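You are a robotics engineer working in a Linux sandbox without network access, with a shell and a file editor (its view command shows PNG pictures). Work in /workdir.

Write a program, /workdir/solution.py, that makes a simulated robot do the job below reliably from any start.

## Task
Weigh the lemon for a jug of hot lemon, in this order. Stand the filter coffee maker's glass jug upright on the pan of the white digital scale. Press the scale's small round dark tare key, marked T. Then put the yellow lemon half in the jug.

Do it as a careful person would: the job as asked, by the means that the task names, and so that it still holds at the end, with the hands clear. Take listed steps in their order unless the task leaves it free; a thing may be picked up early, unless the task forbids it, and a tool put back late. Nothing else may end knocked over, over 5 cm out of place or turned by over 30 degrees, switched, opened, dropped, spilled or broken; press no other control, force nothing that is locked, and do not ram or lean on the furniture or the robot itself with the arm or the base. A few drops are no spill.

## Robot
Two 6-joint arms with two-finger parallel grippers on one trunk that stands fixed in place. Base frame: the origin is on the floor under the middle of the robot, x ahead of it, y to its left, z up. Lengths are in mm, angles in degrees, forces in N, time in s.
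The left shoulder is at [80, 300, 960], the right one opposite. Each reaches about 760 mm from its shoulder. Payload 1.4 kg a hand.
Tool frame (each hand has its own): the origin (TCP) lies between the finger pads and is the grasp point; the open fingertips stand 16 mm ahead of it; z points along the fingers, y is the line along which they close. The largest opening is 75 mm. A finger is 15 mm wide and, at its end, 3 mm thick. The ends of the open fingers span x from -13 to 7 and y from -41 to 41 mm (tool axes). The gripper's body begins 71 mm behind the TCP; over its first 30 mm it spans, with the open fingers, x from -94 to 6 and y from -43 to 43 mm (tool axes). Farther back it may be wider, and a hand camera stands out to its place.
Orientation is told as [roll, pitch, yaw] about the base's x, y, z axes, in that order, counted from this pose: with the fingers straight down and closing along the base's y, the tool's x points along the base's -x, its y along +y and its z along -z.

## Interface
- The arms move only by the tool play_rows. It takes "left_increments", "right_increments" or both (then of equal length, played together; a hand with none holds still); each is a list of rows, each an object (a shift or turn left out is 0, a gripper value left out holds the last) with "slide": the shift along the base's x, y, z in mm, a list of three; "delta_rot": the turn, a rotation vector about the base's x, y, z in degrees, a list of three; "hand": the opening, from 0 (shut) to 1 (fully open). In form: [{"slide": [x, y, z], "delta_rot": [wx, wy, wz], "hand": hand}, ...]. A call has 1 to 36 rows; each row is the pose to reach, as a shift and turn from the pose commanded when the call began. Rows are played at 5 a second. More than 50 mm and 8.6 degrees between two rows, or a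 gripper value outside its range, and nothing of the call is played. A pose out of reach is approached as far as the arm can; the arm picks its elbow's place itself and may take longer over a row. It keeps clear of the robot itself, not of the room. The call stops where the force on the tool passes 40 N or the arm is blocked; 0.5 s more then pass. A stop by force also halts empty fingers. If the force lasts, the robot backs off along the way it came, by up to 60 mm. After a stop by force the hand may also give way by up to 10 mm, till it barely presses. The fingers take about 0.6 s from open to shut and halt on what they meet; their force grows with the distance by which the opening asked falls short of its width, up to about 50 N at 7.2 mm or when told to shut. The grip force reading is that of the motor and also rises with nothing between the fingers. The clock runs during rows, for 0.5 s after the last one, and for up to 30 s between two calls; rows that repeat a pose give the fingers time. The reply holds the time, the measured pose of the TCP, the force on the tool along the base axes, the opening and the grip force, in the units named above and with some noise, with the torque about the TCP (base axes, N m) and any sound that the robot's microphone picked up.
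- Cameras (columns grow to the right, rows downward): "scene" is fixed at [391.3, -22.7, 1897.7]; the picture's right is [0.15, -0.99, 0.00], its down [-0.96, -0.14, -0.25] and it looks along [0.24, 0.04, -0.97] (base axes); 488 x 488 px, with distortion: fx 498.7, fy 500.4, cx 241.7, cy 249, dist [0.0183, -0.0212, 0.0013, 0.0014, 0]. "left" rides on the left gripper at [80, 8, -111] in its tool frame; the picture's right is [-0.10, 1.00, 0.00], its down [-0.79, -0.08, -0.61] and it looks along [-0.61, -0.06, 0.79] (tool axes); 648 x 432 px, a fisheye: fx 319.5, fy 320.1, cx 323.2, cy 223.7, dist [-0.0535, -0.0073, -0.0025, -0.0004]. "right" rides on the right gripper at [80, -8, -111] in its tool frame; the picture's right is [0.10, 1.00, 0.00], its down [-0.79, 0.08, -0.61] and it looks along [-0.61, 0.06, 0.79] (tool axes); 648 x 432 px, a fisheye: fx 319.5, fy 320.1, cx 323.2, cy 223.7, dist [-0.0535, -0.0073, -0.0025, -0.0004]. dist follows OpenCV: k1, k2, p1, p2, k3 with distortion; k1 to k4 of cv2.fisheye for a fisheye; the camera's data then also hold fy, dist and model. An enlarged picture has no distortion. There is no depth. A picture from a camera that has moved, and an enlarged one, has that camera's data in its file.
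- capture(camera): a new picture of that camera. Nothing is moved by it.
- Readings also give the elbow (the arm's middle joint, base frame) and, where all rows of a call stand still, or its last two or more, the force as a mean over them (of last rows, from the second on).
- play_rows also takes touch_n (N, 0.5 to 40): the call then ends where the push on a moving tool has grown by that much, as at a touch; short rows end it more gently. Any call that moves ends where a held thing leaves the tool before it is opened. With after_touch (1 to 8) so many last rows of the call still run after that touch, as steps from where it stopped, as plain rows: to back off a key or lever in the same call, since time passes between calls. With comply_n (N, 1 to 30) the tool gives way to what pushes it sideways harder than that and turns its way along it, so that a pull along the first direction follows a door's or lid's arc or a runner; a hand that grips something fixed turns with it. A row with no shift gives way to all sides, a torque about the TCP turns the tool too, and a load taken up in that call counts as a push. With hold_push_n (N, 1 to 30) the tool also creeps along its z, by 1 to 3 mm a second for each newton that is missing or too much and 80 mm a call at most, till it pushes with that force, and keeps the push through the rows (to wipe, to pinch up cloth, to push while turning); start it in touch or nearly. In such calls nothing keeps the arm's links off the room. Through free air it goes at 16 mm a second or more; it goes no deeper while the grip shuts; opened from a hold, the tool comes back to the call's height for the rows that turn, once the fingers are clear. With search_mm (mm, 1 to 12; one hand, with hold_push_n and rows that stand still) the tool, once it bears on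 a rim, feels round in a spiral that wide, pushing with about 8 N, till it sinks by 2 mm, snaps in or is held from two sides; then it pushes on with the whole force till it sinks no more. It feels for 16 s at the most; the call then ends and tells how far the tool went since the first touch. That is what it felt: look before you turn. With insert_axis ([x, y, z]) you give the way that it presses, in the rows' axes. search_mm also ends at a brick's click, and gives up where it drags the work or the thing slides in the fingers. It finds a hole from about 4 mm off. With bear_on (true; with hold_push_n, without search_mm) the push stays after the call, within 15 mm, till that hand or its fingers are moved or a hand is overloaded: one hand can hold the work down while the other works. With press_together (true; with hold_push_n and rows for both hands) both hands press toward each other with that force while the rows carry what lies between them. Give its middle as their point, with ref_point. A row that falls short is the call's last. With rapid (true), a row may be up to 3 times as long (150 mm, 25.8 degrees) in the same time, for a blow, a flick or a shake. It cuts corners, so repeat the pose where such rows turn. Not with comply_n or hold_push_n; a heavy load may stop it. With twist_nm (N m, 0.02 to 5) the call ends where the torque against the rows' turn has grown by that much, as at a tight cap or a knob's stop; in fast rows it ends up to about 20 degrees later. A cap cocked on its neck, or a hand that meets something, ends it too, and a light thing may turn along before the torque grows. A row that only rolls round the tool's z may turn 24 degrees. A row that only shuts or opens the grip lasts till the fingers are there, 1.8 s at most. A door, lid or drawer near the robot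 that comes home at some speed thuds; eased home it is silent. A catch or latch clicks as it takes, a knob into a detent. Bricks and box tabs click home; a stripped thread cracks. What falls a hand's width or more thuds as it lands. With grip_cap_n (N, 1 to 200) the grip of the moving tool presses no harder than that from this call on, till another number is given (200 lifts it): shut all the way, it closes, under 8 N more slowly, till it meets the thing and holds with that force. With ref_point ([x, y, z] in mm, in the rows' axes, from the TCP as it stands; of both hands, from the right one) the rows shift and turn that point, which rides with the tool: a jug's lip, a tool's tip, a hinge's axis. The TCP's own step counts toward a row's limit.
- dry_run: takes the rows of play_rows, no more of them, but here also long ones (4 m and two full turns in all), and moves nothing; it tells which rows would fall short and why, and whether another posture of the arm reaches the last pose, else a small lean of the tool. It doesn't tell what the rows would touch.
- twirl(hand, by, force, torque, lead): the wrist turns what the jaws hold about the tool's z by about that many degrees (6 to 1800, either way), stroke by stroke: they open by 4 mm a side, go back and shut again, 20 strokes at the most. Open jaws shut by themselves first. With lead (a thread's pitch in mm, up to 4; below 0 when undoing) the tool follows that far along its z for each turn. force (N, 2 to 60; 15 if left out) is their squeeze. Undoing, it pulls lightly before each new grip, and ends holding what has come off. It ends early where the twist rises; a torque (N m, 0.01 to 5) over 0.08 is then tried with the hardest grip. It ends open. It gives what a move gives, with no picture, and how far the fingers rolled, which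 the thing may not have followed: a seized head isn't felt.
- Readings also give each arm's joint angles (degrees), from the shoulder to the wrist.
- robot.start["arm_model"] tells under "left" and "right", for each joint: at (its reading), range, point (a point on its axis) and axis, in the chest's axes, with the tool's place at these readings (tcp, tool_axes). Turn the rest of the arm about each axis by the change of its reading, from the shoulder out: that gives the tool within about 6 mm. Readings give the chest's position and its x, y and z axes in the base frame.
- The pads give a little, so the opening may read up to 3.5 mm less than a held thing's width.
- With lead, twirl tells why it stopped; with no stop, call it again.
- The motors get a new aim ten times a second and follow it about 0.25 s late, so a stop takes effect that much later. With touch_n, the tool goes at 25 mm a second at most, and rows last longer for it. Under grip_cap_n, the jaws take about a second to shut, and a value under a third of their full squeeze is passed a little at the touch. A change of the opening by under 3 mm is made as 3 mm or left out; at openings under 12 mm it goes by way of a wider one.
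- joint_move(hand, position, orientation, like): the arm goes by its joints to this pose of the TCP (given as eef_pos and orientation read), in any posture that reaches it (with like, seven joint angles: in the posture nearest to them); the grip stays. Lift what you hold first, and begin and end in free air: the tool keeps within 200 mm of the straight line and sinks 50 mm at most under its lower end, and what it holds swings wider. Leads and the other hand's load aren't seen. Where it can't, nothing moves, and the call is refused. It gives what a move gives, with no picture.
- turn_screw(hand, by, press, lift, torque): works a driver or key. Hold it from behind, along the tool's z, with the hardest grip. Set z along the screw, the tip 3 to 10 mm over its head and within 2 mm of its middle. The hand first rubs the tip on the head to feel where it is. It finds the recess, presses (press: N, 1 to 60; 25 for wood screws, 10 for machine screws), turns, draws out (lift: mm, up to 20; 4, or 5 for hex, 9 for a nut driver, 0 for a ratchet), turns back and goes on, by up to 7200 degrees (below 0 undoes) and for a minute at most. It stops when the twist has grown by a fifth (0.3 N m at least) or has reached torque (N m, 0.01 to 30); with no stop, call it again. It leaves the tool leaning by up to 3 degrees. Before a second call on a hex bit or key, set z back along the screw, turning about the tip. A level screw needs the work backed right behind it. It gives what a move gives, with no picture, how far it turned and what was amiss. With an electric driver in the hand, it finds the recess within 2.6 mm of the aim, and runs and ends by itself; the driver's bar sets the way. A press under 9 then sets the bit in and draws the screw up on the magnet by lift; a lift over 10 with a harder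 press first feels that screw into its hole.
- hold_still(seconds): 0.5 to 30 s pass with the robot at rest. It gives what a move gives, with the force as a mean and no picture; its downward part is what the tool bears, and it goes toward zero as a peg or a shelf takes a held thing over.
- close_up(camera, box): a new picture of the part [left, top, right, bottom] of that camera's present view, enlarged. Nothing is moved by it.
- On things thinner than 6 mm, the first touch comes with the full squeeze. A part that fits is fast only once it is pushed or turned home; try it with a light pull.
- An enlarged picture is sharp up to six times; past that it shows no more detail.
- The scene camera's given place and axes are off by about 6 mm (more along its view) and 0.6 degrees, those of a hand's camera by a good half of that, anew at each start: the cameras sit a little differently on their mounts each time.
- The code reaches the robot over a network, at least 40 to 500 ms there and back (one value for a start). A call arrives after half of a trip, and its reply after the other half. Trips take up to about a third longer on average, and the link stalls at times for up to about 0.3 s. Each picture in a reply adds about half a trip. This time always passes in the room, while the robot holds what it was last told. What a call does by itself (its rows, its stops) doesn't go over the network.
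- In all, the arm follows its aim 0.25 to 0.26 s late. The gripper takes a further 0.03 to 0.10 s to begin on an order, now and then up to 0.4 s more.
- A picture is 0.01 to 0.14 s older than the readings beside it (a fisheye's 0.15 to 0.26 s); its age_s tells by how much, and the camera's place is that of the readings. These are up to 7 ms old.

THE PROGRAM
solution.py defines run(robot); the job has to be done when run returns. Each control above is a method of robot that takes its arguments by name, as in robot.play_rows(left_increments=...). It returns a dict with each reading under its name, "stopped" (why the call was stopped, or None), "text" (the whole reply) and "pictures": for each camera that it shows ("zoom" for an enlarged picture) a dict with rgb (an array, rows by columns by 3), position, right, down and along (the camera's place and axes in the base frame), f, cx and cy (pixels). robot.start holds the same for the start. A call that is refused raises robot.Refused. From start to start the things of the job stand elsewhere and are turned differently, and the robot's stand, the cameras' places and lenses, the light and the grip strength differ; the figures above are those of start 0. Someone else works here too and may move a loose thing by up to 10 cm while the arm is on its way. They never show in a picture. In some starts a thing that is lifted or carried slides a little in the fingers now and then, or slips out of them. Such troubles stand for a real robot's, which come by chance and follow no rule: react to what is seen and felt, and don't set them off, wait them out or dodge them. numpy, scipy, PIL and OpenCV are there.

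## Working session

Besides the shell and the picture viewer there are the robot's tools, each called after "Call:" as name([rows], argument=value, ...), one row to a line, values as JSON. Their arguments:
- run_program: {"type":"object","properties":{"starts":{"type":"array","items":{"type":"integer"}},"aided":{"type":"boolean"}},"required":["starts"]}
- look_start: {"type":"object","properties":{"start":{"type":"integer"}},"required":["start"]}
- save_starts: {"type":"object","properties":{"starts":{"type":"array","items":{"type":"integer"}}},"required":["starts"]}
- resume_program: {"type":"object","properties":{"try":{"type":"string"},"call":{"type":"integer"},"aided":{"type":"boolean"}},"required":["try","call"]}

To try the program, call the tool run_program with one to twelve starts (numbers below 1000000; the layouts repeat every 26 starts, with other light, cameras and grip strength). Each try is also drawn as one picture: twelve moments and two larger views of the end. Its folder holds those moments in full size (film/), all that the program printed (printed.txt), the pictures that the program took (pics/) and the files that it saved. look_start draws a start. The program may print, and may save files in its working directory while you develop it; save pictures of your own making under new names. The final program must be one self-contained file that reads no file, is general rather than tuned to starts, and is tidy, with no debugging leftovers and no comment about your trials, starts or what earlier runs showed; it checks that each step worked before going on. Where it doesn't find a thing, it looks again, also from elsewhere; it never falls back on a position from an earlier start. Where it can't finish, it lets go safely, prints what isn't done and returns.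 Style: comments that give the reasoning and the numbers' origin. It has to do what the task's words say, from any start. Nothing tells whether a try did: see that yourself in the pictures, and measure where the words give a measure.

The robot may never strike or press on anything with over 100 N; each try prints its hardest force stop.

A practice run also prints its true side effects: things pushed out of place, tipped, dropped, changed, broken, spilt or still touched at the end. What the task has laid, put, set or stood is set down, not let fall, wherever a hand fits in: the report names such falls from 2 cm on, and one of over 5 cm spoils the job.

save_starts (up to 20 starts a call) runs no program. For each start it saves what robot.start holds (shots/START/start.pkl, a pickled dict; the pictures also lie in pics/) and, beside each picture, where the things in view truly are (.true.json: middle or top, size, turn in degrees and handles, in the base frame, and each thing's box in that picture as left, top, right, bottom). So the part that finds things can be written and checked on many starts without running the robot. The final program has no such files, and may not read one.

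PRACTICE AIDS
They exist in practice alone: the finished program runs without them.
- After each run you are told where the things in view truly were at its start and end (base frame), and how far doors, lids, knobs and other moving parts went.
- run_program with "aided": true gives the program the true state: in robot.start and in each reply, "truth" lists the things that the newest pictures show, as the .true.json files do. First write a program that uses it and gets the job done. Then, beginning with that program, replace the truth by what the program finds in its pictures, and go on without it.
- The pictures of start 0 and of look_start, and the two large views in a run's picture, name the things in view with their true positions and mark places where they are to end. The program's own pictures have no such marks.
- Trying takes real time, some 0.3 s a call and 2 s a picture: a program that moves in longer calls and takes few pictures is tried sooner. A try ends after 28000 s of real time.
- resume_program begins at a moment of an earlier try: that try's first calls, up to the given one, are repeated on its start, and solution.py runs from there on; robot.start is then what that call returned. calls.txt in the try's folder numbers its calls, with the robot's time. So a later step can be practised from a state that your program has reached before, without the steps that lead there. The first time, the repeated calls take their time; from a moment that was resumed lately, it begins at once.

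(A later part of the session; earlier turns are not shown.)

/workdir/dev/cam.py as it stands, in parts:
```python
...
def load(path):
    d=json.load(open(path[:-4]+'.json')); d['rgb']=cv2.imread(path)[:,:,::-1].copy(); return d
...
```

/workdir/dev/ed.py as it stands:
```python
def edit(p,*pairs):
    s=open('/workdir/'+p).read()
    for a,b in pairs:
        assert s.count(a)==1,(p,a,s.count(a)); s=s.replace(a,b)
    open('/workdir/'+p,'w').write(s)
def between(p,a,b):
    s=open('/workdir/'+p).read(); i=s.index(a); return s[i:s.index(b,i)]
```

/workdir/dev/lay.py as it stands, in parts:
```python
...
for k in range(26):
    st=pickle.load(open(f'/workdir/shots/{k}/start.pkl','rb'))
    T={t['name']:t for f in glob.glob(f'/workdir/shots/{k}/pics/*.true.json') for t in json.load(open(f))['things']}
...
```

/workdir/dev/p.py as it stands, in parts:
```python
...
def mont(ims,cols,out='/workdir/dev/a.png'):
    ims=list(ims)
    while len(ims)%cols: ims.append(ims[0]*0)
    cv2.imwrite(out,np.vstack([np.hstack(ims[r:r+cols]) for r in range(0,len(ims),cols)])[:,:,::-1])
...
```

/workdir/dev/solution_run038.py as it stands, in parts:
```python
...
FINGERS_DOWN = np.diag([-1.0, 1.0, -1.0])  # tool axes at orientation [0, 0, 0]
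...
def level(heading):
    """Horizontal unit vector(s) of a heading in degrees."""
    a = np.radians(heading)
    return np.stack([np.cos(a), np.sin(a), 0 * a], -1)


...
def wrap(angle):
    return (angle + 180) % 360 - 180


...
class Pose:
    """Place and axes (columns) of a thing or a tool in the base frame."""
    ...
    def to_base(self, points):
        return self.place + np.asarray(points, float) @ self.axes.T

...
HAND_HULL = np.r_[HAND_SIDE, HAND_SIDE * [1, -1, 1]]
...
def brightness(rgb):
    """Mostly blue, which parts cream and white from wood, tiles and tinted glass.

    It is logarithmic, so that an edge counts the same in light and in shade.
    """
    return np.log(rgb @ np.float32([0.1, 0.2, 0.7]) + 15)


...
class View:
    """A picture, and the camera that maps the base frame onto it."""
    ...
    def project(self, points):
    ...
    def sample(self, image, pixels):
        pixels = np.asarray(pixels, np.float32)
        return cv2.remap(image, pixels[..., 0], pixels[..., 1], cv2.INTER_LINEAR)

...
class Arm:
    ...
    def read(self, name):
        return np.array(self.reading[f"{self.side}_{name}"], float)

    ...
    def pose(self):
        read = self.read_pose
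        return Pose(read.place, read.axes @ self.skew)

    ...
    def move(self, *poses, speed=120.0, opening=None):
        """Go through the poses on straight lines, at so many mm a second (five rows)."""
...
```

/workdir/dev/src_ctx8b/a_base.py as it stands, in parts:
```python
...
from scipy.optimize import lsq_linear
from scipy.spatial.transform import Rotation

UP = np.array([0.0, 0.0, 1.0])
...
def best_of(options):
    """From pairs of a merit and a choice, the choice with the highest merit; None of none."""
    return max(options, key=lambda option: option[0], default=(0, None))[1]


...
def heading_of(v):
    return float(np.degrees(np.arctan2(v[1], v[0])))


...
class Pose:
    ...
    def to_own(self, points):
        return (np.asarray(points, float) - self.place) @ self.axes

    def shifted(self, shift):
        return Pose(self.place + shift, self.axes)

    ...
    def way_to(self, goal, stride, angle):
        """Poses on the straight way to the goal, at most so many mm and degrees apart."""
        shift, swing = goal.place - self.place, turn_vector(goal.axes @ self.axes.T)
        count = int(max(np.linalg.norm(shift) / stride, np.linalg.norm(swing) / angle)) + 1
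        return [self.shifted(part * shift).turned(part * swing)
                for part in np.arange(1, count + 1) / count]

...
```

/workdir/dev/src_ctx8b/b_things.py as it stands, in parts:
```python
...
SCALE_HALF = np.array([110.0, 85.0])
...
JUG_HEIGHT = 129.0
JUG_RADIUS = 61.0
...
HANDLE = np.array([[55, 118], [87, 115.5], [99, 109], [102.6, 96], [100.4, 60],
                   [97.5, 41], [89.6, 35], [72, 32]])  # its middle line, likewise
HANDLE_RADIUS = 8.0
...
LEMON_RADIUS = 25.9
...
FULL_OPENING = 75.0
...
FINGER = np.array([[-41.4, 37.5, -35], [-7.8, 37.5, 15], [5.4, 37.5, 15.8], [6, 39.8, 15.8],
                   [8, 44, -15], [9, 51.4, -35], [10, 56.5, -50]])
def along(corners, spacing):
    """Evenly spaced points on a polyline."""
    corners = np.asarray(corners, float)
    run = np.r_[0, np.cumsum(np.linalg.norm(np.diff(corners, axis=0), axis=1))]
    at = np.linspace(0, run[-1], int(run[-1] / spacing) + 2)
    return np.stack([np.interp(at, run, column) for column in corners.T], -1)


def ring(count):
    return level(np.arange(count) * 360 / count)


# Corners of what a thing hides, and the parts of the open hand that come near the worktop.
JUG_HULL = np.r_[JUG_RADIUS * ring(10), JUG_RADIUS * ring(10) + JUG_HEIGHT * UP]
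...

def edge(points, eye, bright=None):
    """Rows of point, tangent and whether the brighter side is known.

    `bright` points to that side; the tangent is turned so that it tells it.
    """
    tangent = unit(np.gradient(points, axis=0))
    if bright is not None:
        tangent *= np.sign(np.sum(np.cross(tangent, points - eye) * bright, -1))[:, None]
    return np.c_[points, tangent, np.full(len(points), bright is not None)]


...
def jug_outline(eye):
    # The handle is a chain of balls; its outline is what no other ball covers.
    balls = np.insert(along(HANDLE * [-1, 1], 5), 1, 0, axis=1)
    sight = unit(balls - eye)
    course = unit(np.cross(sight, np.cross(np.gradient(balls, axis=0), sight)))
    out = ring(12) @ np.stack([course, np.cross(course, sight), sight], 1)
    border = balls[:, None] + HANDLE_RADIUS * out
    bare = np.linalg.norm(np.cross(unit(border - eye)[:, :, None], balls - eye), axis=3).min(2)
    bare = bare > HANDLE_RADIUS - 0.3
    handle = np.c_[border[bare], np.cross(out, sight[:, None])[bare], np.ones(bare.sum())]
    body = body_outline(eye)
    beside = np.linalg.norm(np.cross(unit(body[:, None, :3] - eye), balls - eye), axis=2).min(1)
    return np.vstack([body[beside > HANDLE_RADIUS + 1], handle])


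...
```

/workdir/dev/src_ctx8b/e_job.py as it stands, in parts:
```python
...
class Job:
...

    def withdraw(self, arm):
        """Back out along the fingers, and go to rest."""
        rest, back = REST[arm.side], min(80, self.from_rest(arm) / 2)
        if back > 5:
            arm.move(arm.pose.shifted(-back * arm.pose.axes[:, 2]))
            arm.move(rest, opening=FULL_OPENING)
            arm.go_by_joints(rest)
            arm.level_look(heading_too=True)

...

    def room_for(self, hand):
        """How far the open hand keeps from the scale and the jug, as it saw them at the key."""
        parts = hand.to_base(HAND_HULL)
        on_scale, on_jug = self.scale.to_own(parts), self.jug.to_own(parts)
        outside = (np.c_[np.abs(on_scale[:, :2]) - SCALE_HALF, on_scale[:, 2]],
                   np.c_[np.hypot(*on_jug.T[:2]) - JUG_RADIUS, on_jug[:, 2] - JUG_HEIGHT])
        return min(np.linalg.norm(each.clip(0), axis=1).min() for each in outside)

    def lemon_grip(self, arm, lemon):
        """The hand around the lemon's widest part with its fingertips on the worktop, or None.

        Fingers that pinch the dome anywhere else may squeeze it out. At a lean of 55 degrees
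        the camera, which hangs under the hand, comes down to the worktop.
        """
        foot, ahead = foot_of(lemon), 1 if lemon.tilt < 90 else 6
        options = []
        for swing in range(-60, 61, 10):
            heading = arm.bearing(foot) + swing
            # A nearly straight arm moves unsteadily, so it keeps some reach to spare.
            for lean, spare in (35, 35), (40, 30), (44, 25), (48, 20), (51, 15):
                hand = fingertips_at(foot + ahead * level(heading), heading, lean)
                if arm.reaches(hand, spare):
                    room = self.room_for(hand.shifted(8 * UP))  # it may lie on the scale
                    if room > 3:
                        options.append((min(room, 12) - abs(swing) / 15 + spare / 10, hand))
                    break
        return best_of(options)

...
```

View /workdir/runs/038_start5210/film.png

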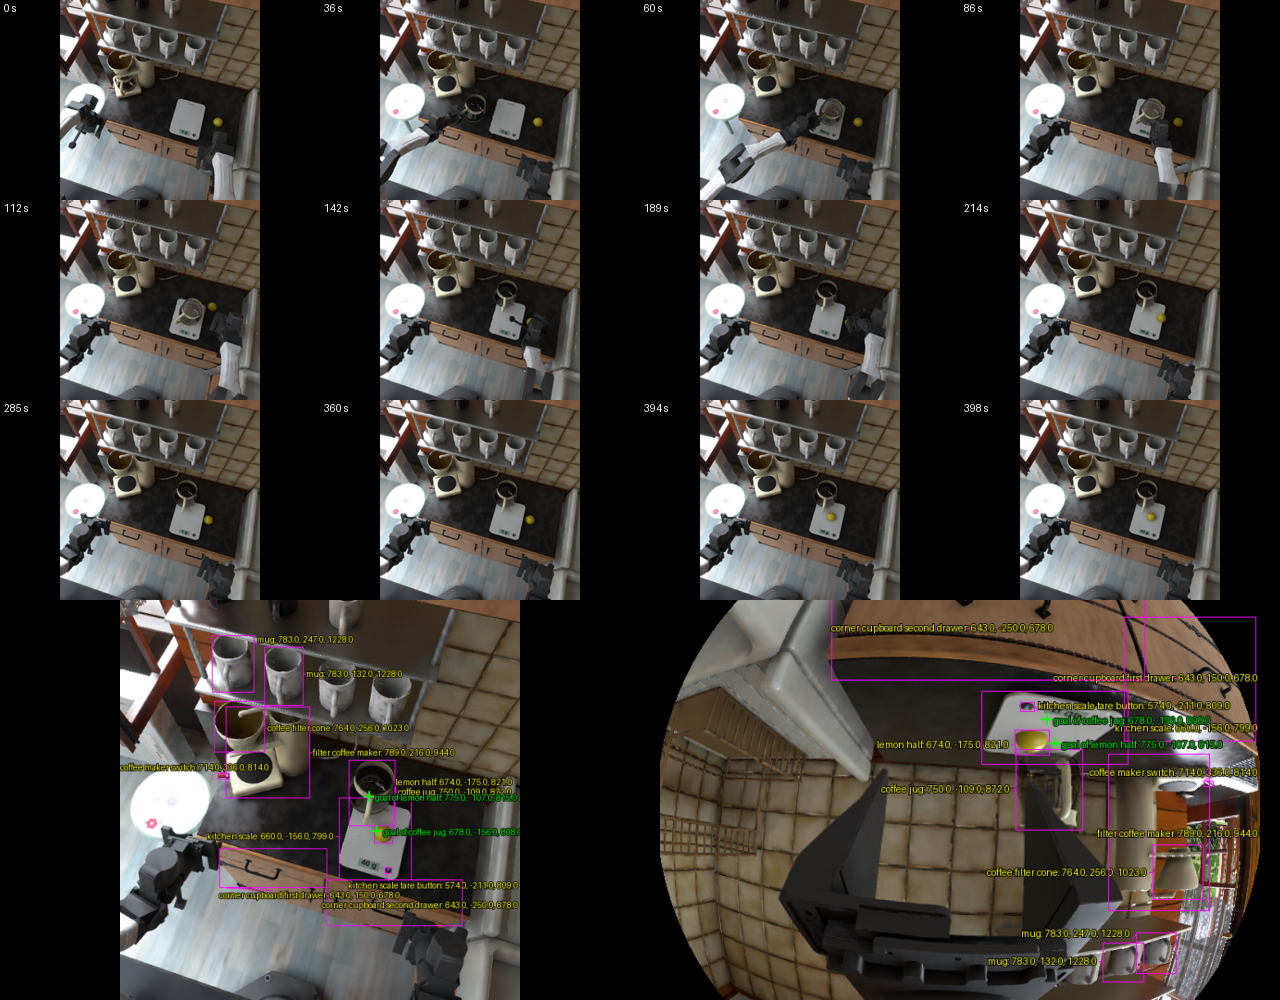

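```bash
cd /workdir; cat runs/040_start5210/printed.txt runs/041_start5210/printed.txt; ls runs/040_start5210/pics runs/041_start5210/pics; python - <<'E'
from PIL import Image
ims=[Image.open(f'/workdir/runs/0{k}_start5210/probe.png') for k in (39,40,41)]
print([i.size for i in ims])
W=sum(i.size[0] for i in ims); m=Image.new('RGB',(W,ims[0].size[1])); x=0
for i in ims: m.paste(i,(x,0)); x+=i.size[0]
m.save('/workdir/dev/a.png')
E
cat dev/p.py | head -60
```

```text
{'right_eef_pos': [752.0, -283.2, 913.8], 'right_orientation': [65.7, 1.3, -111.7], 'right_wrist_force': [-3.1, -0.7, 1.7], 'right_joint angles': [3.3, 55.0, 0.0, 71.5, -10.1, 112.1, 102.0]}
coffee jug [708.0, -124.0, 872.0] 164.0 0
lemon half [779.0, -278.0, 803.0] -130.0 0
{'right_eef_pos': [800.0, -283.5, 869.9], 'right_orientation': [65.5, 1.5, -112.2], 'right_wrist_force': [-8.1, 0.1, 3.2], 'right_joint angles': [3.1, 73.5, 0.0, 44.8, -1.8, 112.3, 102.4]}
coffee jug [750.0, -109.0, 872.0] -175.0 0
lemon half [779.0, -278.0, 803.0] -130.0 0
runs/040_start5210/pics:
111_zoom.json
111_zoom.png

runs/041_start5210/pics:
116_zoom.json
116_zoom.png
[(488, 488), (488, 488), (488, 488)]
import pickle,sys,time
for f in 'a_base b_things c_view d_arm e_job'.split(): exec(compile(open(f'/workdir/src/{f}.py').read(),f,'exec'))
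np.set_printoptions(precision=1,suppress=True,linewidth=200)
S=[3,6,8,12,13,16,18,19,20,22,25,27]
class Rb: pass
def data(s):
    st,log,mv=pickle.load(open(f'/workdir/runs/010_start{s}/log.pkl','rb')); return st,{t:(side,r,p) for t,side,r,p in log},{t['name']:t for t in st['truth']}
def arm(st,side,r):
    rb=Rb(); rb.start=st; a=Arm(rb,side); a.reading=r; return a
def draw(v,outline,pose,im=None,col=(255,0,0),k=1):
    if im is None: im=cv2.resize((255*(v.rgb/255)**.75).astype(np.uint8),None,fx=k,fy=k,interpolation=cv2.INTER_CUBIC)
    for u in v.edges(getattr(outline,'outline',outline),pose)[1]: cv2.circle(im,tuple(int(round(x)) for x in (u+.5)*k-.5),1,col,-1)
    return im
def crop(im,c,w,h): return cv2.getRectSubPix(im,(w,h),(float(round(c[0])),float(round(c[1]))))
def mont(ims,cols,out='/workdir/dev/a.png'):
    ims=list(ims)
    while len(ims)%cols: ims.append(ims[0]*0)
    cv2.imwrite(out,np.vstack([np.hstack(ims[r:r+cols]) for r in range(0,len(ims),cols)])[:,:,::-1])
def use(a,L,tag):
    a.reading=L[tag][1]; a.robot.capture=lambda camera:{'pictures':{camera:L[tag][2]}}; return a
def truth(T):
    sc=Pose.upright(np.array(T['kitchen scale']['centre'])+9*UP,T['kitchen scale']['yaw']+90)
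    h=T['coffee jug']['yaw']+180; ax=np.array(T['coffee jug']['handles'][0])+103*level(h); ax[2]=828
    return sc,Pose.upright(ax,h),Pose.upright(np.array(T['lemon half']['centre'])-13*UP,0)
```

View /workdir/dev/a.png

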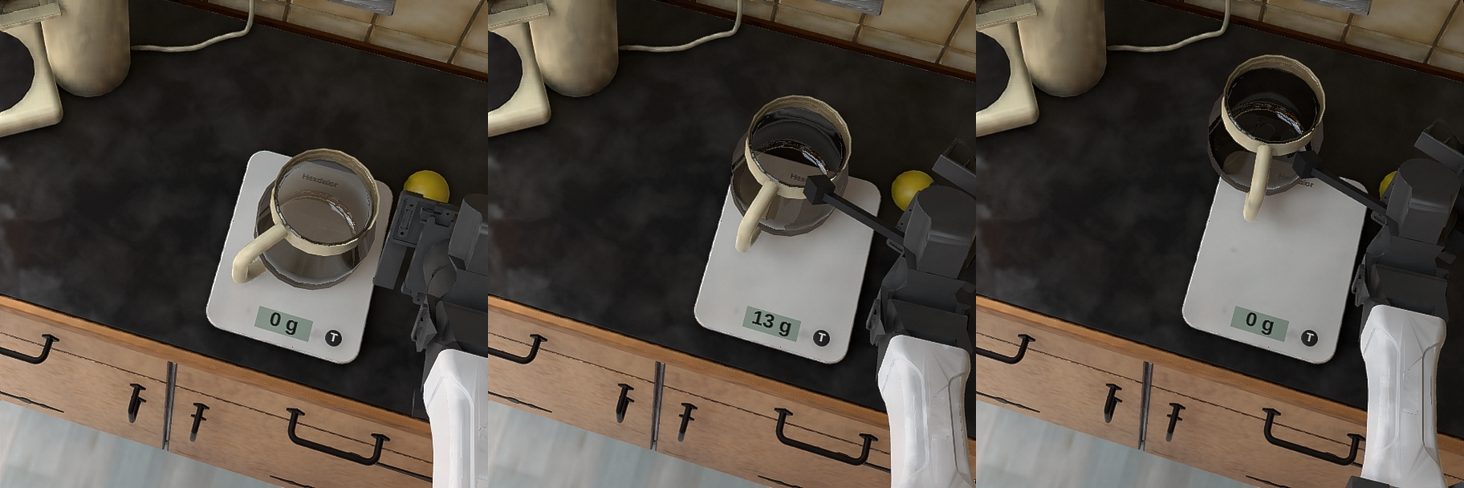

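```bash
cd /workdir; cat > dev/z1.py <<'E'
exec(open('/workdir/dev/p.py').read())
import json
from PIL import Image
ims=[]
for run,pic,pos,ori in (('040','111',[752.0,-283.2,913.8],[65.7,1.3,-111.7]),('041','116',[800.0,-283.5,869.9],[65.5,1.5,-112.2])):
    d=json.load(open(f'/workdir/runs/{run}_start5210/pics/{pic}_zoom.json')); print(d)
    d=d.get('camera',d) if isinstance(d.get('camera'),dict) else d
    d['rgb']=np.array(Image.open(f'/workdir/runs/{run}_start5210/probe.png'))
    v=View(d); P=Pose(pos,Rotation.from_euler('xyz',ori,degrees=True).as_matrix()@FINGERS_DOWN)
    im=cv2.resize((255*(v.rgb/255)**.55).astype(np.uint8),None,fx=1.6,fy=1.6,interpolation=cv2.INTER_CUBIC)
    for pts,col in ((HAND_HULL,(255,0,0)),([[80,-8,-111]],(0,255,0)),([[0,0,-z] for z in range(0,300,25)],(0,128,255))):
        for u in v.project(P.to_base(pts)): cv2.circle(im,tuple(int(x) for x in u*1.6),3,col,-1)
    ims.append(im)
mont(ims,2)
st=pickle.load(open('/workdir/shots/10/start.pkl','rb')); print(st['arm_model']['right'])
E
python dev/z1.py
```

```text
{'position': [264.9, -103.2, 1866.7], 'right': [0.292, -0.9564, 0.0], 'down': [-0.8755, -0.2673, -0.4026], 'along': [0.385, 0.1176, -0.9154], 'f': 998.6, 'cx': 152.5, 'cy': 168.1, 'age_s': 0.111}
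{'position': [264.9, -103.2, 1866.7], 'right': [0.292, -0.9564, 0.0], 'down': [-0.8755, -0.2673, -0.4026], 'along': [0.385, 0.1176, -0.9154], 'f': 998.6, 'cx': 152.5, 'cy': 168.1, 'age_s': 0.104}
{'at': [-0.1, 26.78, 0.0, 93.23, 59.59, 90.16, -0.23], 'range': [[-148.0, 173.0], [-88.0, 118.0], [0.0, 0.0], [2.0, 175.0], [-88.0, 88.0], [2.0, 178.0], [-118.0, 118.0]], 'point': [[60.0, -300.0, -40.9], [80.0, -300.0, 0.0], [80.0, -300.0, 0.0], [199.0, -300.2, 235.7], [441.1, -300.6, 165.1], [481.1, -300.7, 91.4], [441.9, -300.8, 55.8]], 'axis': [[0.0, 0.0, 1.0], [0.0018, 1.0, 0.0], [0.0, 0.0, 0.0], [0.0018, 1.0, 0.0], [0.0018, 1.0, 0.0], [-1.0, 0.0018, -0.007], [0.007, -0.0028, -1.0]], 'slides': [False, False, False, False, False, False, False], 'tcp': [398.8, -301.2, -75.5], 'tool_axes': [[-1.0, -0.0023, -0.007], [-0.0022, 1.0, -0.0028], [0.007, -0.0028, -1.0]]}
```

View /workdir/dev/a.png

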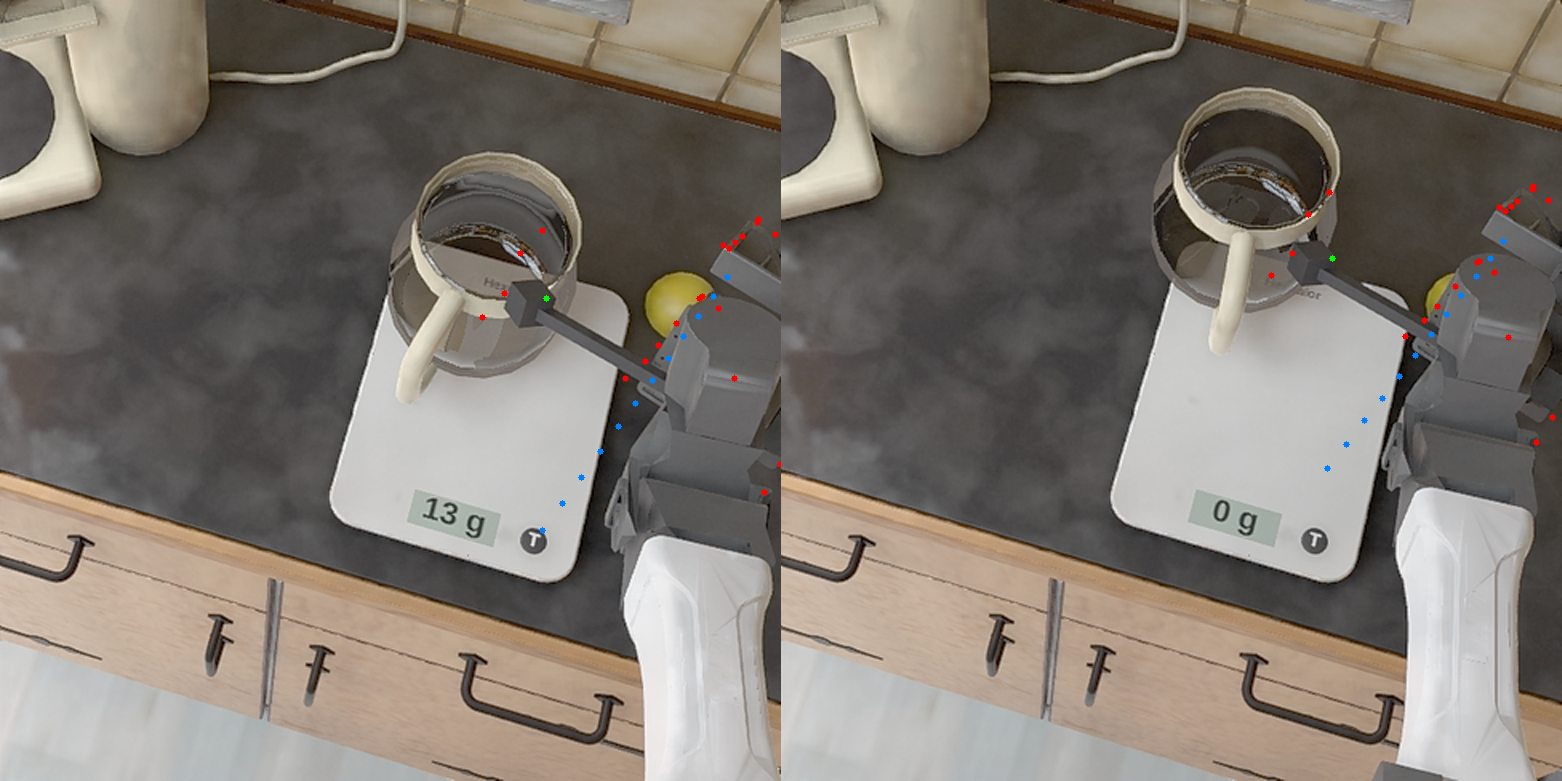

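```bash
cd /workdir; cat > dev/z2.py <<'E'
exec(open('/workdir/dev/p.py').read())
import json,glob
names=set()
for k in range(26):
    T={t['name']:t for f in glob.glob(f'/workdir/shots/{k}/pics/*.true.json') for t in json.load(open(f))['things']}
    names|=set(T)
    d=T.get('corner cupboard second drawer'); g=lambda n: np.array(T[n]['centre'][:2]) if n in T else np.array([np.nan]*2)
    o=g('corner cupboard second drawer')
    t=T['coffee jug']; h=wrap(t['yaw']+180); jug=np.array(t['centre'][:2])+24.5*level(h)[:2]
    print(k,'drawer',o,d and d['yaw'],'jug-d',(jug-o).round(),'scale',g('kitchen scale'),T['kitchen scale']['yaw'],g('kitchen scale')-o,'lemon',g('lemon half'),'l-s',g('lemon half')-g('kitchen scale'),'l-d',g('lemon half')-o)
print(names); print(T['corner cupboard second drawer'])
for n in names:
    if n in T: print(n,T[n]['centre'],T[n]['size'])
E
python dev/z2.py; grep -n -i sink dev/*.py | head
```

```text
dev/solution_36of36.py:732:        sinking = -self.forward(joints)[1][2]  # mm for each degree of a joint
dev/solution_36of36.py:733:        moving = np.abs(sinking) > 1
dev/solution_36of36.py:734:        self.trail[moving] = (np.sign(sinking) * self.friction(joints))[moving]
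dev/solution_36of36.py:1059:            # A jug that sinks on the way must not shove the scale by more than 35 mm.
dev/solution_36of36.py:1169:        # The wrist keeps as far to the left as the jug allows: on the right is the sink's wall.
dev/solution_run038.py:735:        sinking = -self.forward(joints)[1][2]  # mm for each degree of a joint
dev/solution_run038.py:736:        moving = np.abs(sinking) > 1
dev/solution_run038.py:737:        self.trail[moving] = (np.sign(sinking) * self.friction(joints))[moving]
dev/solution_run038.py:1065:            # A jug that sinks on the way must not shove the scale by more than 35 mm.
dev/solution_run038.py:1180:        # The wrist keeps as far to the left as the jug allows: on the right is the sink's wall.Traceback (most recent call last):
  File "/workdir/dev/z2.py", line 10, in <module>
    print(k,'drawer',o,d and d['yaw'],'jug-d',(jug-o).round(),'scale',g('kitchen scale'),T['kitchen scale']['yaw'],g('kitchen scale')-o,'lemon',g('lemon half'),'l-s',g('lemon half')-g('kitchen scale'),'l-d',g('lemon half')-o)
                             ~^^^^^^^
KeyError: 'yaw'
```

```bash
cd /workdir; sed -i "s/d and d\['yaw'\],//" dev/z2.py; python dev/z2.py
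```

```text
0 drawer [ 643. -250.] jug-d [121. 506.] scale [660. -48.] -90.0 [ 17. 202.] lemon [ 717. -300.] l-s [  57. -252.] l-d [ 74. -50.]
1 drawer [ 643. -250.] jug-d [121. 506.] scale [ 588. -100.] -90.0 [-55. 150.] lemon [ 563. -288.] l-s [ -25. -188.] l-d [-80. -38.]
2 drawer [ 643. -250.] jug-d [121. 506.] scale [ 660. -147.] -90.0 [ 17. 103.] lemon [ 644. -383.] l-s [ -16. -236.] l-d [   1. -133.]
3 drawer [ 593. -250.] jug-d [121. 506.] scale [ 610. -190.] -90.0 [17. 60.] lemon [ 710. -395.] l-s [ 100. -205.] l-d [ 117. -145.]
4 drawer [ 643. -250.] jug-d [121. 506.] scale [660. -61.] -90.0 [ 17. 189.] lemon [ 692. -211.] l-s [  32. -150.] l-d [49. 39.]
5 drawer [ 643. -300.] jug-d [121. 506.] scale [ 660. -208.] -90.0 [17. 92.] lemon [ 669. -362.] l-s [   9. -154.] l-d [ 26. -62.]
6 drawer [ 693. -250.] jug-d [121. 506.] scale [ 680. -100.] -90.0 [-13. 150.] lemon [ 603. -258.] l-s [ -77. -158.] l-d [-90.  -8.]
7 drawer [ 643. -300.] jug-d [121. 506.] scale [ 627. -150.] -90.0 [-16. 150.] lemon [ 654. -458.] l-s [  27. -308.] l-d [  11. -158.]
8 drawer [ 593. -250.] jug-d [121. 506.] scale [ 660. -100.] -90.0 [ 67. 150.] lemon [ 548. -249.] l-s [-112. -149.] l-d [-45.   1.]
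9 drawer [ 643. -250.] jug-d [121. 506.] scale [ 660. -169.] -90.0 [17. 81.] lemon [ 672. -377.] l-s [  12. -208.] l-d [  29. -127.]
10 drawer [ 643. -250.] jug-d [121. 506.] scale [ 660. -156.] -90.0 [17. 94.] lemon [ 694. -329.] l-s [  34. -173.] l-d [ 51. -79.]
11 drawer [ 643. -250.] jug-d [121. 506.] scale [ 599. -100.] -90.0 [-44. 150.] lemon [ 626. -358.] l-s [  27. -258.] l-d [ -17. -108.]
12 drawer [ 593. -250.] jug-d [121. 506.] scale [610. -42.] -90.0 [ 17. 208.] lemon [ 711. -194.] l-s [ 101. -152.] l-d [118.  56.]
13 drawer [ 643. -250.] jug-d [121. 506.] scale [ 660. -129.] -90.0 [ 17. 121.] lemon [ 643. -416.] l-s [ -17. -287.] l-d [   0. -166.]
14 drawer [ 643. -250.] jug-d [121. 506.] scale [ 660. -176.] -90.0 [17. 74.] lemon [ 680. -377.] l-s [  20. -201.] l-d [  37. -127.]
15 drawer [ 693. -250.] jug-d [121. 506.] scale [ 676. -100.] -90.0 [-17. 150.] lemon [ 648. -387.] l-s [ -28. -287.] l-d [ -45. -137.]
16 drawer [ 643. -250.] jug-d [121. 506.] scale [ 660. -252.] -90.0 [17. -2.] lemon [ 548. -414.] l-s [-112. -162.] l-d [ -95. -164.]
17 drawer [ 643. -300.] jug-d [121. 506.] scale [ 660. -235.] -90.0 [17. 65.] lemon [ 661. -430.] l-s [   1. -195.] l-d [  18. -130.]
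18 drawer [ 643. -300.] jug-d [121. 506.] scale [ 660. -312.] -90.0 [ 17. -12.] lemon [ 700. -477.] l-s [  40. -165.] l-d [  57. -177.]
19 drawer [ 643. -250.] jug-d [121. 506.] scale [ 596. -100.] -90.0 [-47. 150.] lemon [ 721. -284.] l-s [ 125. -184.] l-d [ 78. -34.]
20 drawer [ 643. -300.] jug-d [121. 506.] scale [ 660. -302.] -90.0 [17. -2.] lemon [ 560. -447.] l-s [-100. -145.] l-d [ -83. -147.]
21 drawer [ 643. -250.] jug-d [121. 506.] scale [ 614. -100.] -90.0 [-29. 150.] lemon [ 550. -253.] l-s [ -64. -153.] l-d [-93.  -3.]
22 drawer [ 693. -250.] jug-d [121. 506.] scale [ 710. -173.] -90.0 [17. 77.] lemon [ 707. -328.] l-s [  -3. -155.] l-d [ 14. -78.]
23 drawer [ 593. -250.] jug-d [121. 506.] scale [610. -51.] -90.0 [ 17. 199.] lemon [ 703. -306.] l-s [  93. -255.] l-d [110. -56.]
24 drawer [ 643. -250.] jug-d [121. 506.] scale [ 617. -100.] -90.0 [-26. 150.] lemon [ 551. -233.] l-s [ -66. -133.] l-d [-92.  17.]
25 drawer [ 693. -300.] jug-d [121. 506.] scale [ 710. -241.] -90.0 [17. 59.] lemon [ 700. -385.] l-s [ -10. -144.] l-d [  7. -85.]
{'coffee maker switch', 'lemon half', 'kitchen scale', 'coffee jug', 'corner cupboard first drawer', 'corner cupboard second drawer', 'kitchen scale pan', 'kitchen scale tare button', 'filter coffee maker', 'coffee filter cone'}
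{'name': 'corner cupboard second drawer', 'centre': [693.0, -300.0, 678.0], 'handles': [[529.0, -300.0, 694.0]], 'moves': 'slides', 'axis': [-1.0, 0.0, 0.0], 'now': 0.0, 'shut_open': [0.0, 266.0], 'box': [11, 234, 129, 317]}Traceback (most recent call last):
  File "/workdir/dev/z2.py", line 13, in <module>
    if n in T: print(n,T[n]['centre'],T[n]['size'])
                                      ~~~~^^^^^^^^
KeyError: 'size'
```

```bash
cd /workdir; cat > dev/z3.py <<'E'
exec(open('/workdir/dev/p.py').read())
ims=[]
for k in (18,16):
    st=pickle.load(open(f'/workdir/shots/{k}/start.pkl','rb'))
    for cam in ('scene','right'):
        v=View(st['pictures'][cam]); K=1.6 if cam=='scene' else 1.2
        im=cv2.resize((255*(v.rgb/255)**.6).astype(np.uint8),None,fx=K,fy=K,interpolation=cv2.INTER_CUBIC)
        dy={18:-300,16:-250}[k]
        for y in range(-400,1,50):
            for x in range(500,1001,50):
                u=v.project([x,y+dy,790]); cv2.circle(im,tuple(int(a) for a in u*K),2,(255,0,0) if y%100==0 else (0,255,0),-1)
            cv2.putText(im,str(y),tuple(int(a) for a in v.project([470,y+dy,790])*K),0,.4,(255,0,0))
        c=np.zeros((520,781,3),np.uint8); im=im[-520:] if cam=='right' else im[150:670]; c[:im.shape[0],:im.shape[1]]=im[:,:781]; ims.append(c)
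mont(ims,2)
E
python dev/z3.py
```

```text
(no output)
```

View /workdir/dev/a.png

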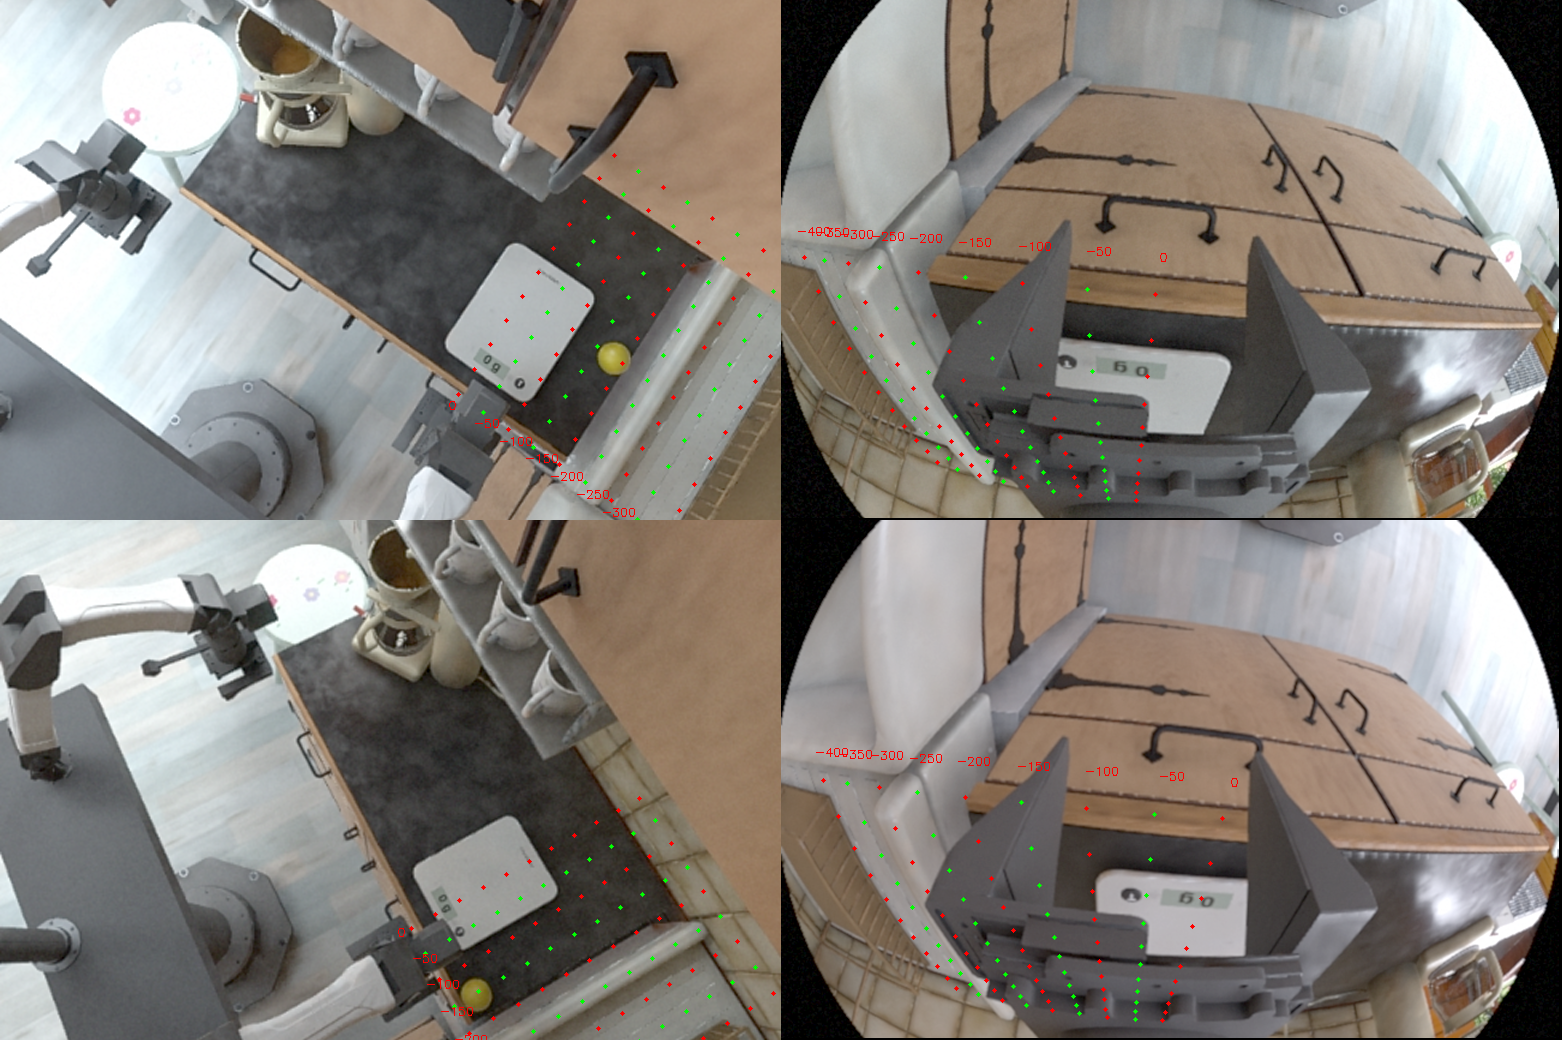

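```bash
cd /workdir; cat > dev/z4.py <<'E'
exec(open('/workdir/dev/p.py').read())
import json,glob
V=[]
for k in range(40):
    st=pickle.load(open(f'/workdir/shots/{k}/start.pkl','rb'))
    T={t['name']:t for f in glob.glob(f'/workdir/shots/{k}/pics/*.true.json') for t in json.load(open(f))['things']}
    V.append((View(st['pictures']['scene']),np.r_[T['corner cupboard second drawer']['centre'][:2],0]))
ims=[]
X,Y=np.meshgrid(np.arange(300,-250,-1.),np.arange(-100,-400,-1.),indexing='ij')
for z in (790,820,840,860,880):
    P=np.dstack([X,Y,0*X+z]); A=[]
    for v,o in V:
        u=v.project(P+o); im=v.sample(v.rgb,u); im=im/np.percentile(v.rgb,95)*220
        im[((u<1)|(u>486)).any(2)]=np.nan; A.append(im)
    im=np.nan_to_num(np.nanmedian(A,0)).clip(0,255).astype(np.uint8).copy()
    for y in (-150,-200,-250,-300): cv2.line(im,(-100-y,0),(-100-y,25),(255,0,0)); cv2.putText(im,str(y),(-100-y-15,40),0,.35,(255,0,0))
    for x in (200,100,0,-100,-200): cv2.line(im,(0,300-x),(15,300-x),(255,0,0)); cv2.putText(im,str(x),(15,303-x),0,.35,(255,0,0))
    cv2.putText(im,str(z),(250,540),0,.5,(255,0,0)); ims.append(im)
mont(ims,5)
print(np.array([v.camera.place-o for v,o in V]).round().T)
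E
python dev/z4.py 2>&1 | grep -v Warn
```

```text
[[-252. -382. -235. -223. -144. -301. -248. -380. -150. -359. -391. -309. -324. -496. -424. -330. -200. -142. -149. -254. -121. -373. -113. -372. -370. -387. -169. -304. -306. -199. -337. -228.
  -264. -354. -125. -308. -334. -237. -342. -400.]
 [ 227.   53.  -57.  259.  324.   97.  -26.   99.  294.   57.  174.  -68.  350.  -41.  169.   52.   -9.   28.  142.  -33.  -33.  190.  160.  188.   90.  140.  169.  394.   92.  119.  122.   97.
    22.   17.  270.  148.  104.  405.  119.  168.]
 [1898. 1866. 1893. 1937. 1900. 1862. 1845. 1903. 1890. 1885. 1864. 1884. 1859. 2214. 1871. 1909. 1937. 1920. 1956. 1866. 1912. 1866. 1921. 1862. 1849. 1876. 1909. 2261. 1909. 1939. 1845. 1880.
  1857. 1898. 1894. 1912. 1877. 1927. 1844. 1898.]]
```

View /workdir/dev/a.png

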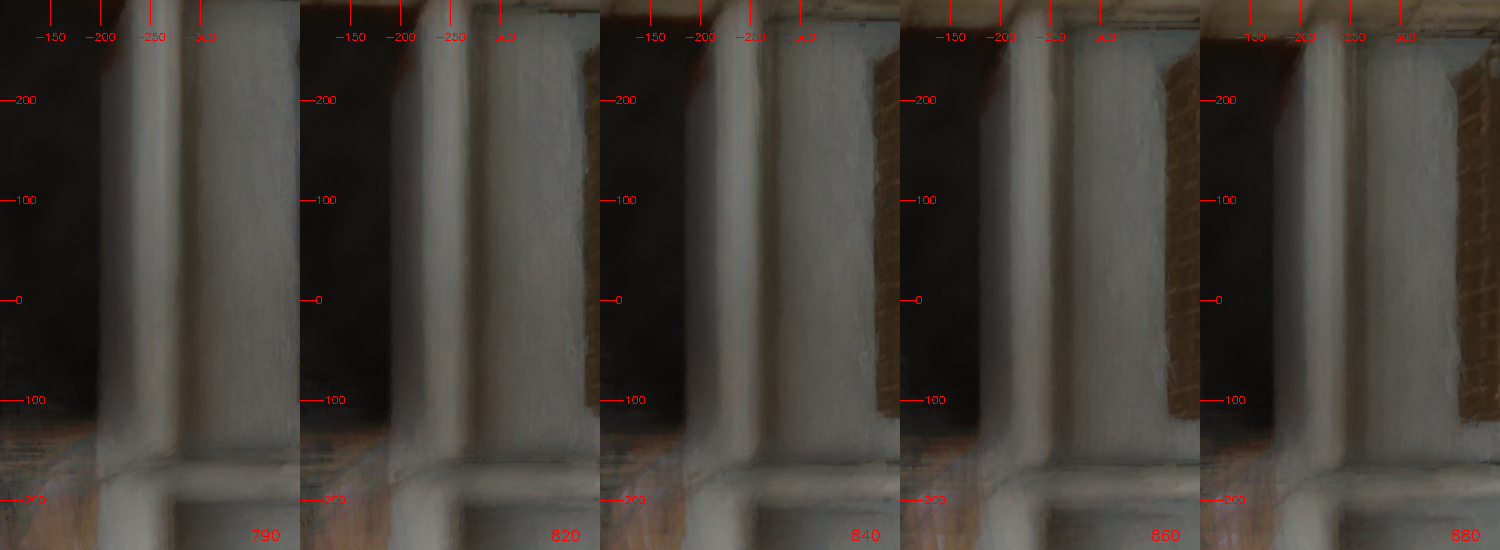

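```bash
cd /workdir; cat > dev/z5.py <<'E'
exec(open('/workdir/dev/p.py').read())
import json,glob
rows=[]
for k in range(40):
    st=pickle.load(open(f'/workdir/shots/{k}/start.pkl','rb'))
    T={t['name']:t for f in glob.glob(f'/workdir/shots/{k}/pics/*.true.json') for t in json.load(open(f))['things']}
    v=View(st['pictures']['scene']); o=np.r_[T['corner cupboard second drawer']['centre'][:2],0]
    X,Y=np.meshgrid(np.arange(-40,180,4.),np.arange(-150,-350,-.5),indexing='ij')
    p=np.median(v.sample(brightness(v.rgb),v.project(np.dstack([X,Y,0*X+790])+o)),0)
    g=np.gradient(cv2.GaussianBlur(p[None],(0,0),3)[0]); y=Y[0]
    e0=y[np.argmax(g*(y>-215))]; e1=y[np.argmax(g*(y<e0-14)*(y>-265))]; e2=y[np.argmin(g*(y<-240)*(y>-310))]
    c=v.camera.place-o; rows.append((c[1],c[2],e0,e1-(e0+200),e2-(e0+200),p[:60].mean(),p[110:130].mean(),p.max()))
r=np.array(rows); print(r[np.argsort(r[:,0])].round(2))
for j in (3,4):
    # apparent y = cy + (Y-cy)*(cz-790)/(cz-Z)
    from scipy.optimize import least_squares
    f=least_squares(lambda q:r[:,0]+(q[0]-r[:,0])*(r[:,1]-790)/(r[:,1]-q[1])-r[:,j],[-230,850],loss='cauchy',f_scale=2); print(f.x)
E
python dev/z5.py 2>&1 | tail -45; ls runs/*/log.pkl | cut -d/ -f2 | cut -c1-3 | uniq -c; df -h /workdir | tail -1; nproc
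```

```text
[[ -68.  1883.7 -214.5 -229.5 -260.5    3.5    3.2    4.9]
 [ -57.2 1893.4 -208.5 -215.  -276.     3.3    3.4    4.8]
 [ -41.4 2213.7 -164.  -271.  -326.5    3.7    3.8    5.2]
 [ -33.4 1865.6 -205.  -227.  -264.     3.4    4.     4.8]
 [ -32.6 1911.8 -174.5 -245.  -315.5    3.4    3.3    4.9]
 [ -25.7 1845.1 -214.5 -227.5 -232.5    3.4    3.4    4.6]
 [  -8.9 1937.4 -197.5 -224.5 -264.     3.4    4.2    4.9]
 [  17.  1897.9 -210.5 -228.5 -271.5    3.6    3.7    5.1]
 [  21.8 1857.3 -198.  -229.5 -271.5    3.4    4.2    4.9]
 [  27.7 1920.  -203.  -229.5 -271.     3.3    4.1    4.8]
 [  52.3 1909.3 -196.  -232.5 -275.5    3.7    4.2    5.2]
 [  52.8 1866.3 -194.  -233.  -276.     3.5    4.2    4.9]
 [  57.2 1884.7 -193.  -233.  -275.5    3.6    4.2    5.1]
 [  90.  1849.  -197.5 -233.5 -279.     3.5    4.1    4.9]
 [  92.3 1909.  -197.5 -233.5 -278.5    3.5    4.1    5. ]
 [  97.1 1862.3 -196.5 -233.5 -279.5    3.6    4.2    5.1]
 [  97.2 1880.5 -201.  -234.  -279.5    3.5    4.     4.9]
 [  98.9 1903.2 -195.5 -233.5 -278.     3.6    4.2    5. ]
 [ 104.2 1876.8 -204.  -233.5 -280.     3.4    3.9    4.8]
 [ 118.8 1843.9 -206.  -233.5 -256.5    3.6    4.     4.7]
 [ 119.2 1938.7 -205.  -234.  -279.     3.6    4.1    5. ]
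 [ 122.2 1845.4 -197.  -234.  -270.5    3.4    4.     4.7]
 [ 140.2 1876.3 -189.5 -233.  -279.     3.6    4.4    5.1]
 [ 141.5 1956.5 -206.  -234.  -280.     3.6    4.1    5.1]
 [ 148.2 1912.  -200.  -233.5 -281.5    3.4    4.     4.9]
 [ 160.  1920.8 -202.  -234.  -282.5    3.4    3.9    4.9]
 [ 168.1 1898.  -200.  -232.5 -281.     3.7    4.2    5. ]
 [ 168.9 1908.9 -200.  -233.5 -282.5    3.4    4.     4.8]
 [ 169.2 1871.  -209.5 -233.5 -283.     3.5    3.8    5. ]
 [ 174.3 1863.8 -189.  -232.  -282.     3.4    4.2    4.9]
 [ 188.1 1861.6 -202.  -233.5 -286.     3.7    4.1    4.9]
 [ 189.9 1865.6 -178.5 -233.  -318.     3.4    4.3    4.8]
 [ 227.3 1897.7 -207.5 -233.  -280.5    3.5    3.8    4.9]
 [ 258.7 1936.9 -200.  -232.5 -285.5    3.4    4.     4.8]
 [ 269.7 1894.3 -210.5 -139.5 -139.5    3.4    3.7    4. ]
 [ 294.2 1890.2 -197.5 -232.  -243.     3.5    4.1    4.7]
 [ 324.  1899.7 -158.  -192.  -192.     3.2    0.     3.4]
 [ 350.3 1858.7 -190.5 -232.5 -307.5    3.6    4.4    4.9]
 [ 394.  2260.9 -193.  -232.5 -283.     3.5    4.3    5. ]
 [ 405.4 1926.6 -196.5 -232.5 -290.     3.5    4.3    5. ]]
[-232.5  791.3]
[-258.   848.6]
      1 005
      1 006
      3 007
      1 008
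     12 010
      1 011
      1 012
      4 013
      2 014
      1 015
      1 016
      5 017
      1 018
      1 020
     11 021
      3 022
      1 023
      8 024
      3 027
      4 028
      3 029
      9 031
      4 036
      2 037
/dev/vda        252G  3.6G   78G   5% /
2
```

```bash
cd /workdir; cat > /tmp/e1.py <<'E'
exec(open('/workdir/dev/ed.py').read())
edit('src/b_things.py',
(between('src/b_things.py','# Corners of what a thing hides','def edge(points'),
'''# Corners of what a thing hides.
JUG_HULL = np.r_[JUG_RADIUS * ring(10), JUG_RADIUS * ring(10) + JUG_HEIGHT * UP]
LEMON_HULL = LEMON_RADIUS * np.r_[1.1 * ring(8), 0.7 * ring(8) + UP]
HANDLE_BALLS = np.insert(along(HANDLE * [-1, 1], 5), 1, 0, axis=1)
# Points all over the open hand: along its two sides, and midway between them.
HAND_SIDE = along([*FINGER, [14, 66, -64], [-94, 43, -71], [-94, 43, -101],  # the body
                   [-85, 35, -190], [0, 35, -190], [6, 43, -101],  # the wrist
                   [105, 25, -105], [105, 25, -135]], 8)  # the camera on its stalk
HAND_HULL = np.vstack([HAND_SIDE * [1, side, 1] for side in (-1, 0, 1)])


'''),
('''    balls = np.insert(along(HANDLE * [-1, 1], 5), 1, 0, axis=1)
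''','''    balls = HANDLE_BALLS
'''))
edit('src/e_job.py',
(between('src/e_job.py','    def room_for(self, hand):','    def lemon_grip('),''),
('''    def withdraw(self, arm):
''','''    def room_for(self, *way):
        """How far the open hand keeps from the scale and the jug on a way through these poses."""
        poses = [pose for start, goal in zip(way, way[1:]) for pose in start.way_to(goal, 12, 6)]
        parts = np.vstack([pose.to_base(HAND_HULL) for pose in [way[0], *poses]])
        on_scale, on_jug = self.scale.to_own(parts), self.jug.to_own(parts)
        outside = (np.c_[np.abs(on_scale[:, :2]) - SCALE_HALF, on_scale[:, 2]],
                   np.c_[np.hypot(*on_jug.T[:2]) - JUG_RADIUS, on_jug[:, 2] - JUG_HEIGHT])
        return min(cdist(on_jug, HANDLE_BALLS).min() - HANDLE_RADIUS,
                   *(np.linalg.norm(each.clip(0), axis=1).min() for each in outside))

    def way_round(self, start, goal):
        """A way between two poses: straight, or by a detour if that keeps better off the jug.

        On a detour the hand turns nearer to the robot, farther from the jug or higher up.
        """
        aside = level(heading_of(start.place + goal.place - 2 * self.jug.place))
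        ways = [[start, goal]]
        for shift in -80 * level(0), 60 * aside, -160 * level(0), 130 * UP:
            ways.append([start, start.shifted(shift), goal.shifted(shift), goal])
        return best_of((min(self.room_for(*way), 15) - rank, way[1:])
                       for rank, way in enumerate(ways))

    def withdraw(self, arm):
'''),
('''            arm.move(rest, opening=FULL_OPENING)
''','''            way = [rest] if self.stood is None else self.way_round(arm.pose, rest)
            arm.move(*way, opening=FULL_OPENING)
'''))
edit('src/a_base.py',('from scipy.spatial.transform','from scipy.spatial.distance import cdist\nfrom scipy.spatial.transform'))
E
python /tmp/e1.py; grep -n "HAND_HULL\|room_for" src/*.py
```

```text
src/b_things.py:60:HAND_HULL = np.vstack([HAND_SIDE * [1, side, 1] for side in (-1, 0, 1)])
src/e_job.py:140:    def room_for(self, *way):
src/e_job.py:143:        parts = np.vstack([pose.to_base(HAND_HULL) for pose in [way[0], *poses]])
src/e_job.py:159:        return best_of((min(self.room_for(*way), 15) - rank, way[1:])
src/e_job.py:405:                    room = self.room_for(hand.shifted(8 * UP))  # it may lie on the scale
src/e_job.py:433:        axes = max(options, key=lambda axes: min(15, *(self.room_for(on_top(place, axes))
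```

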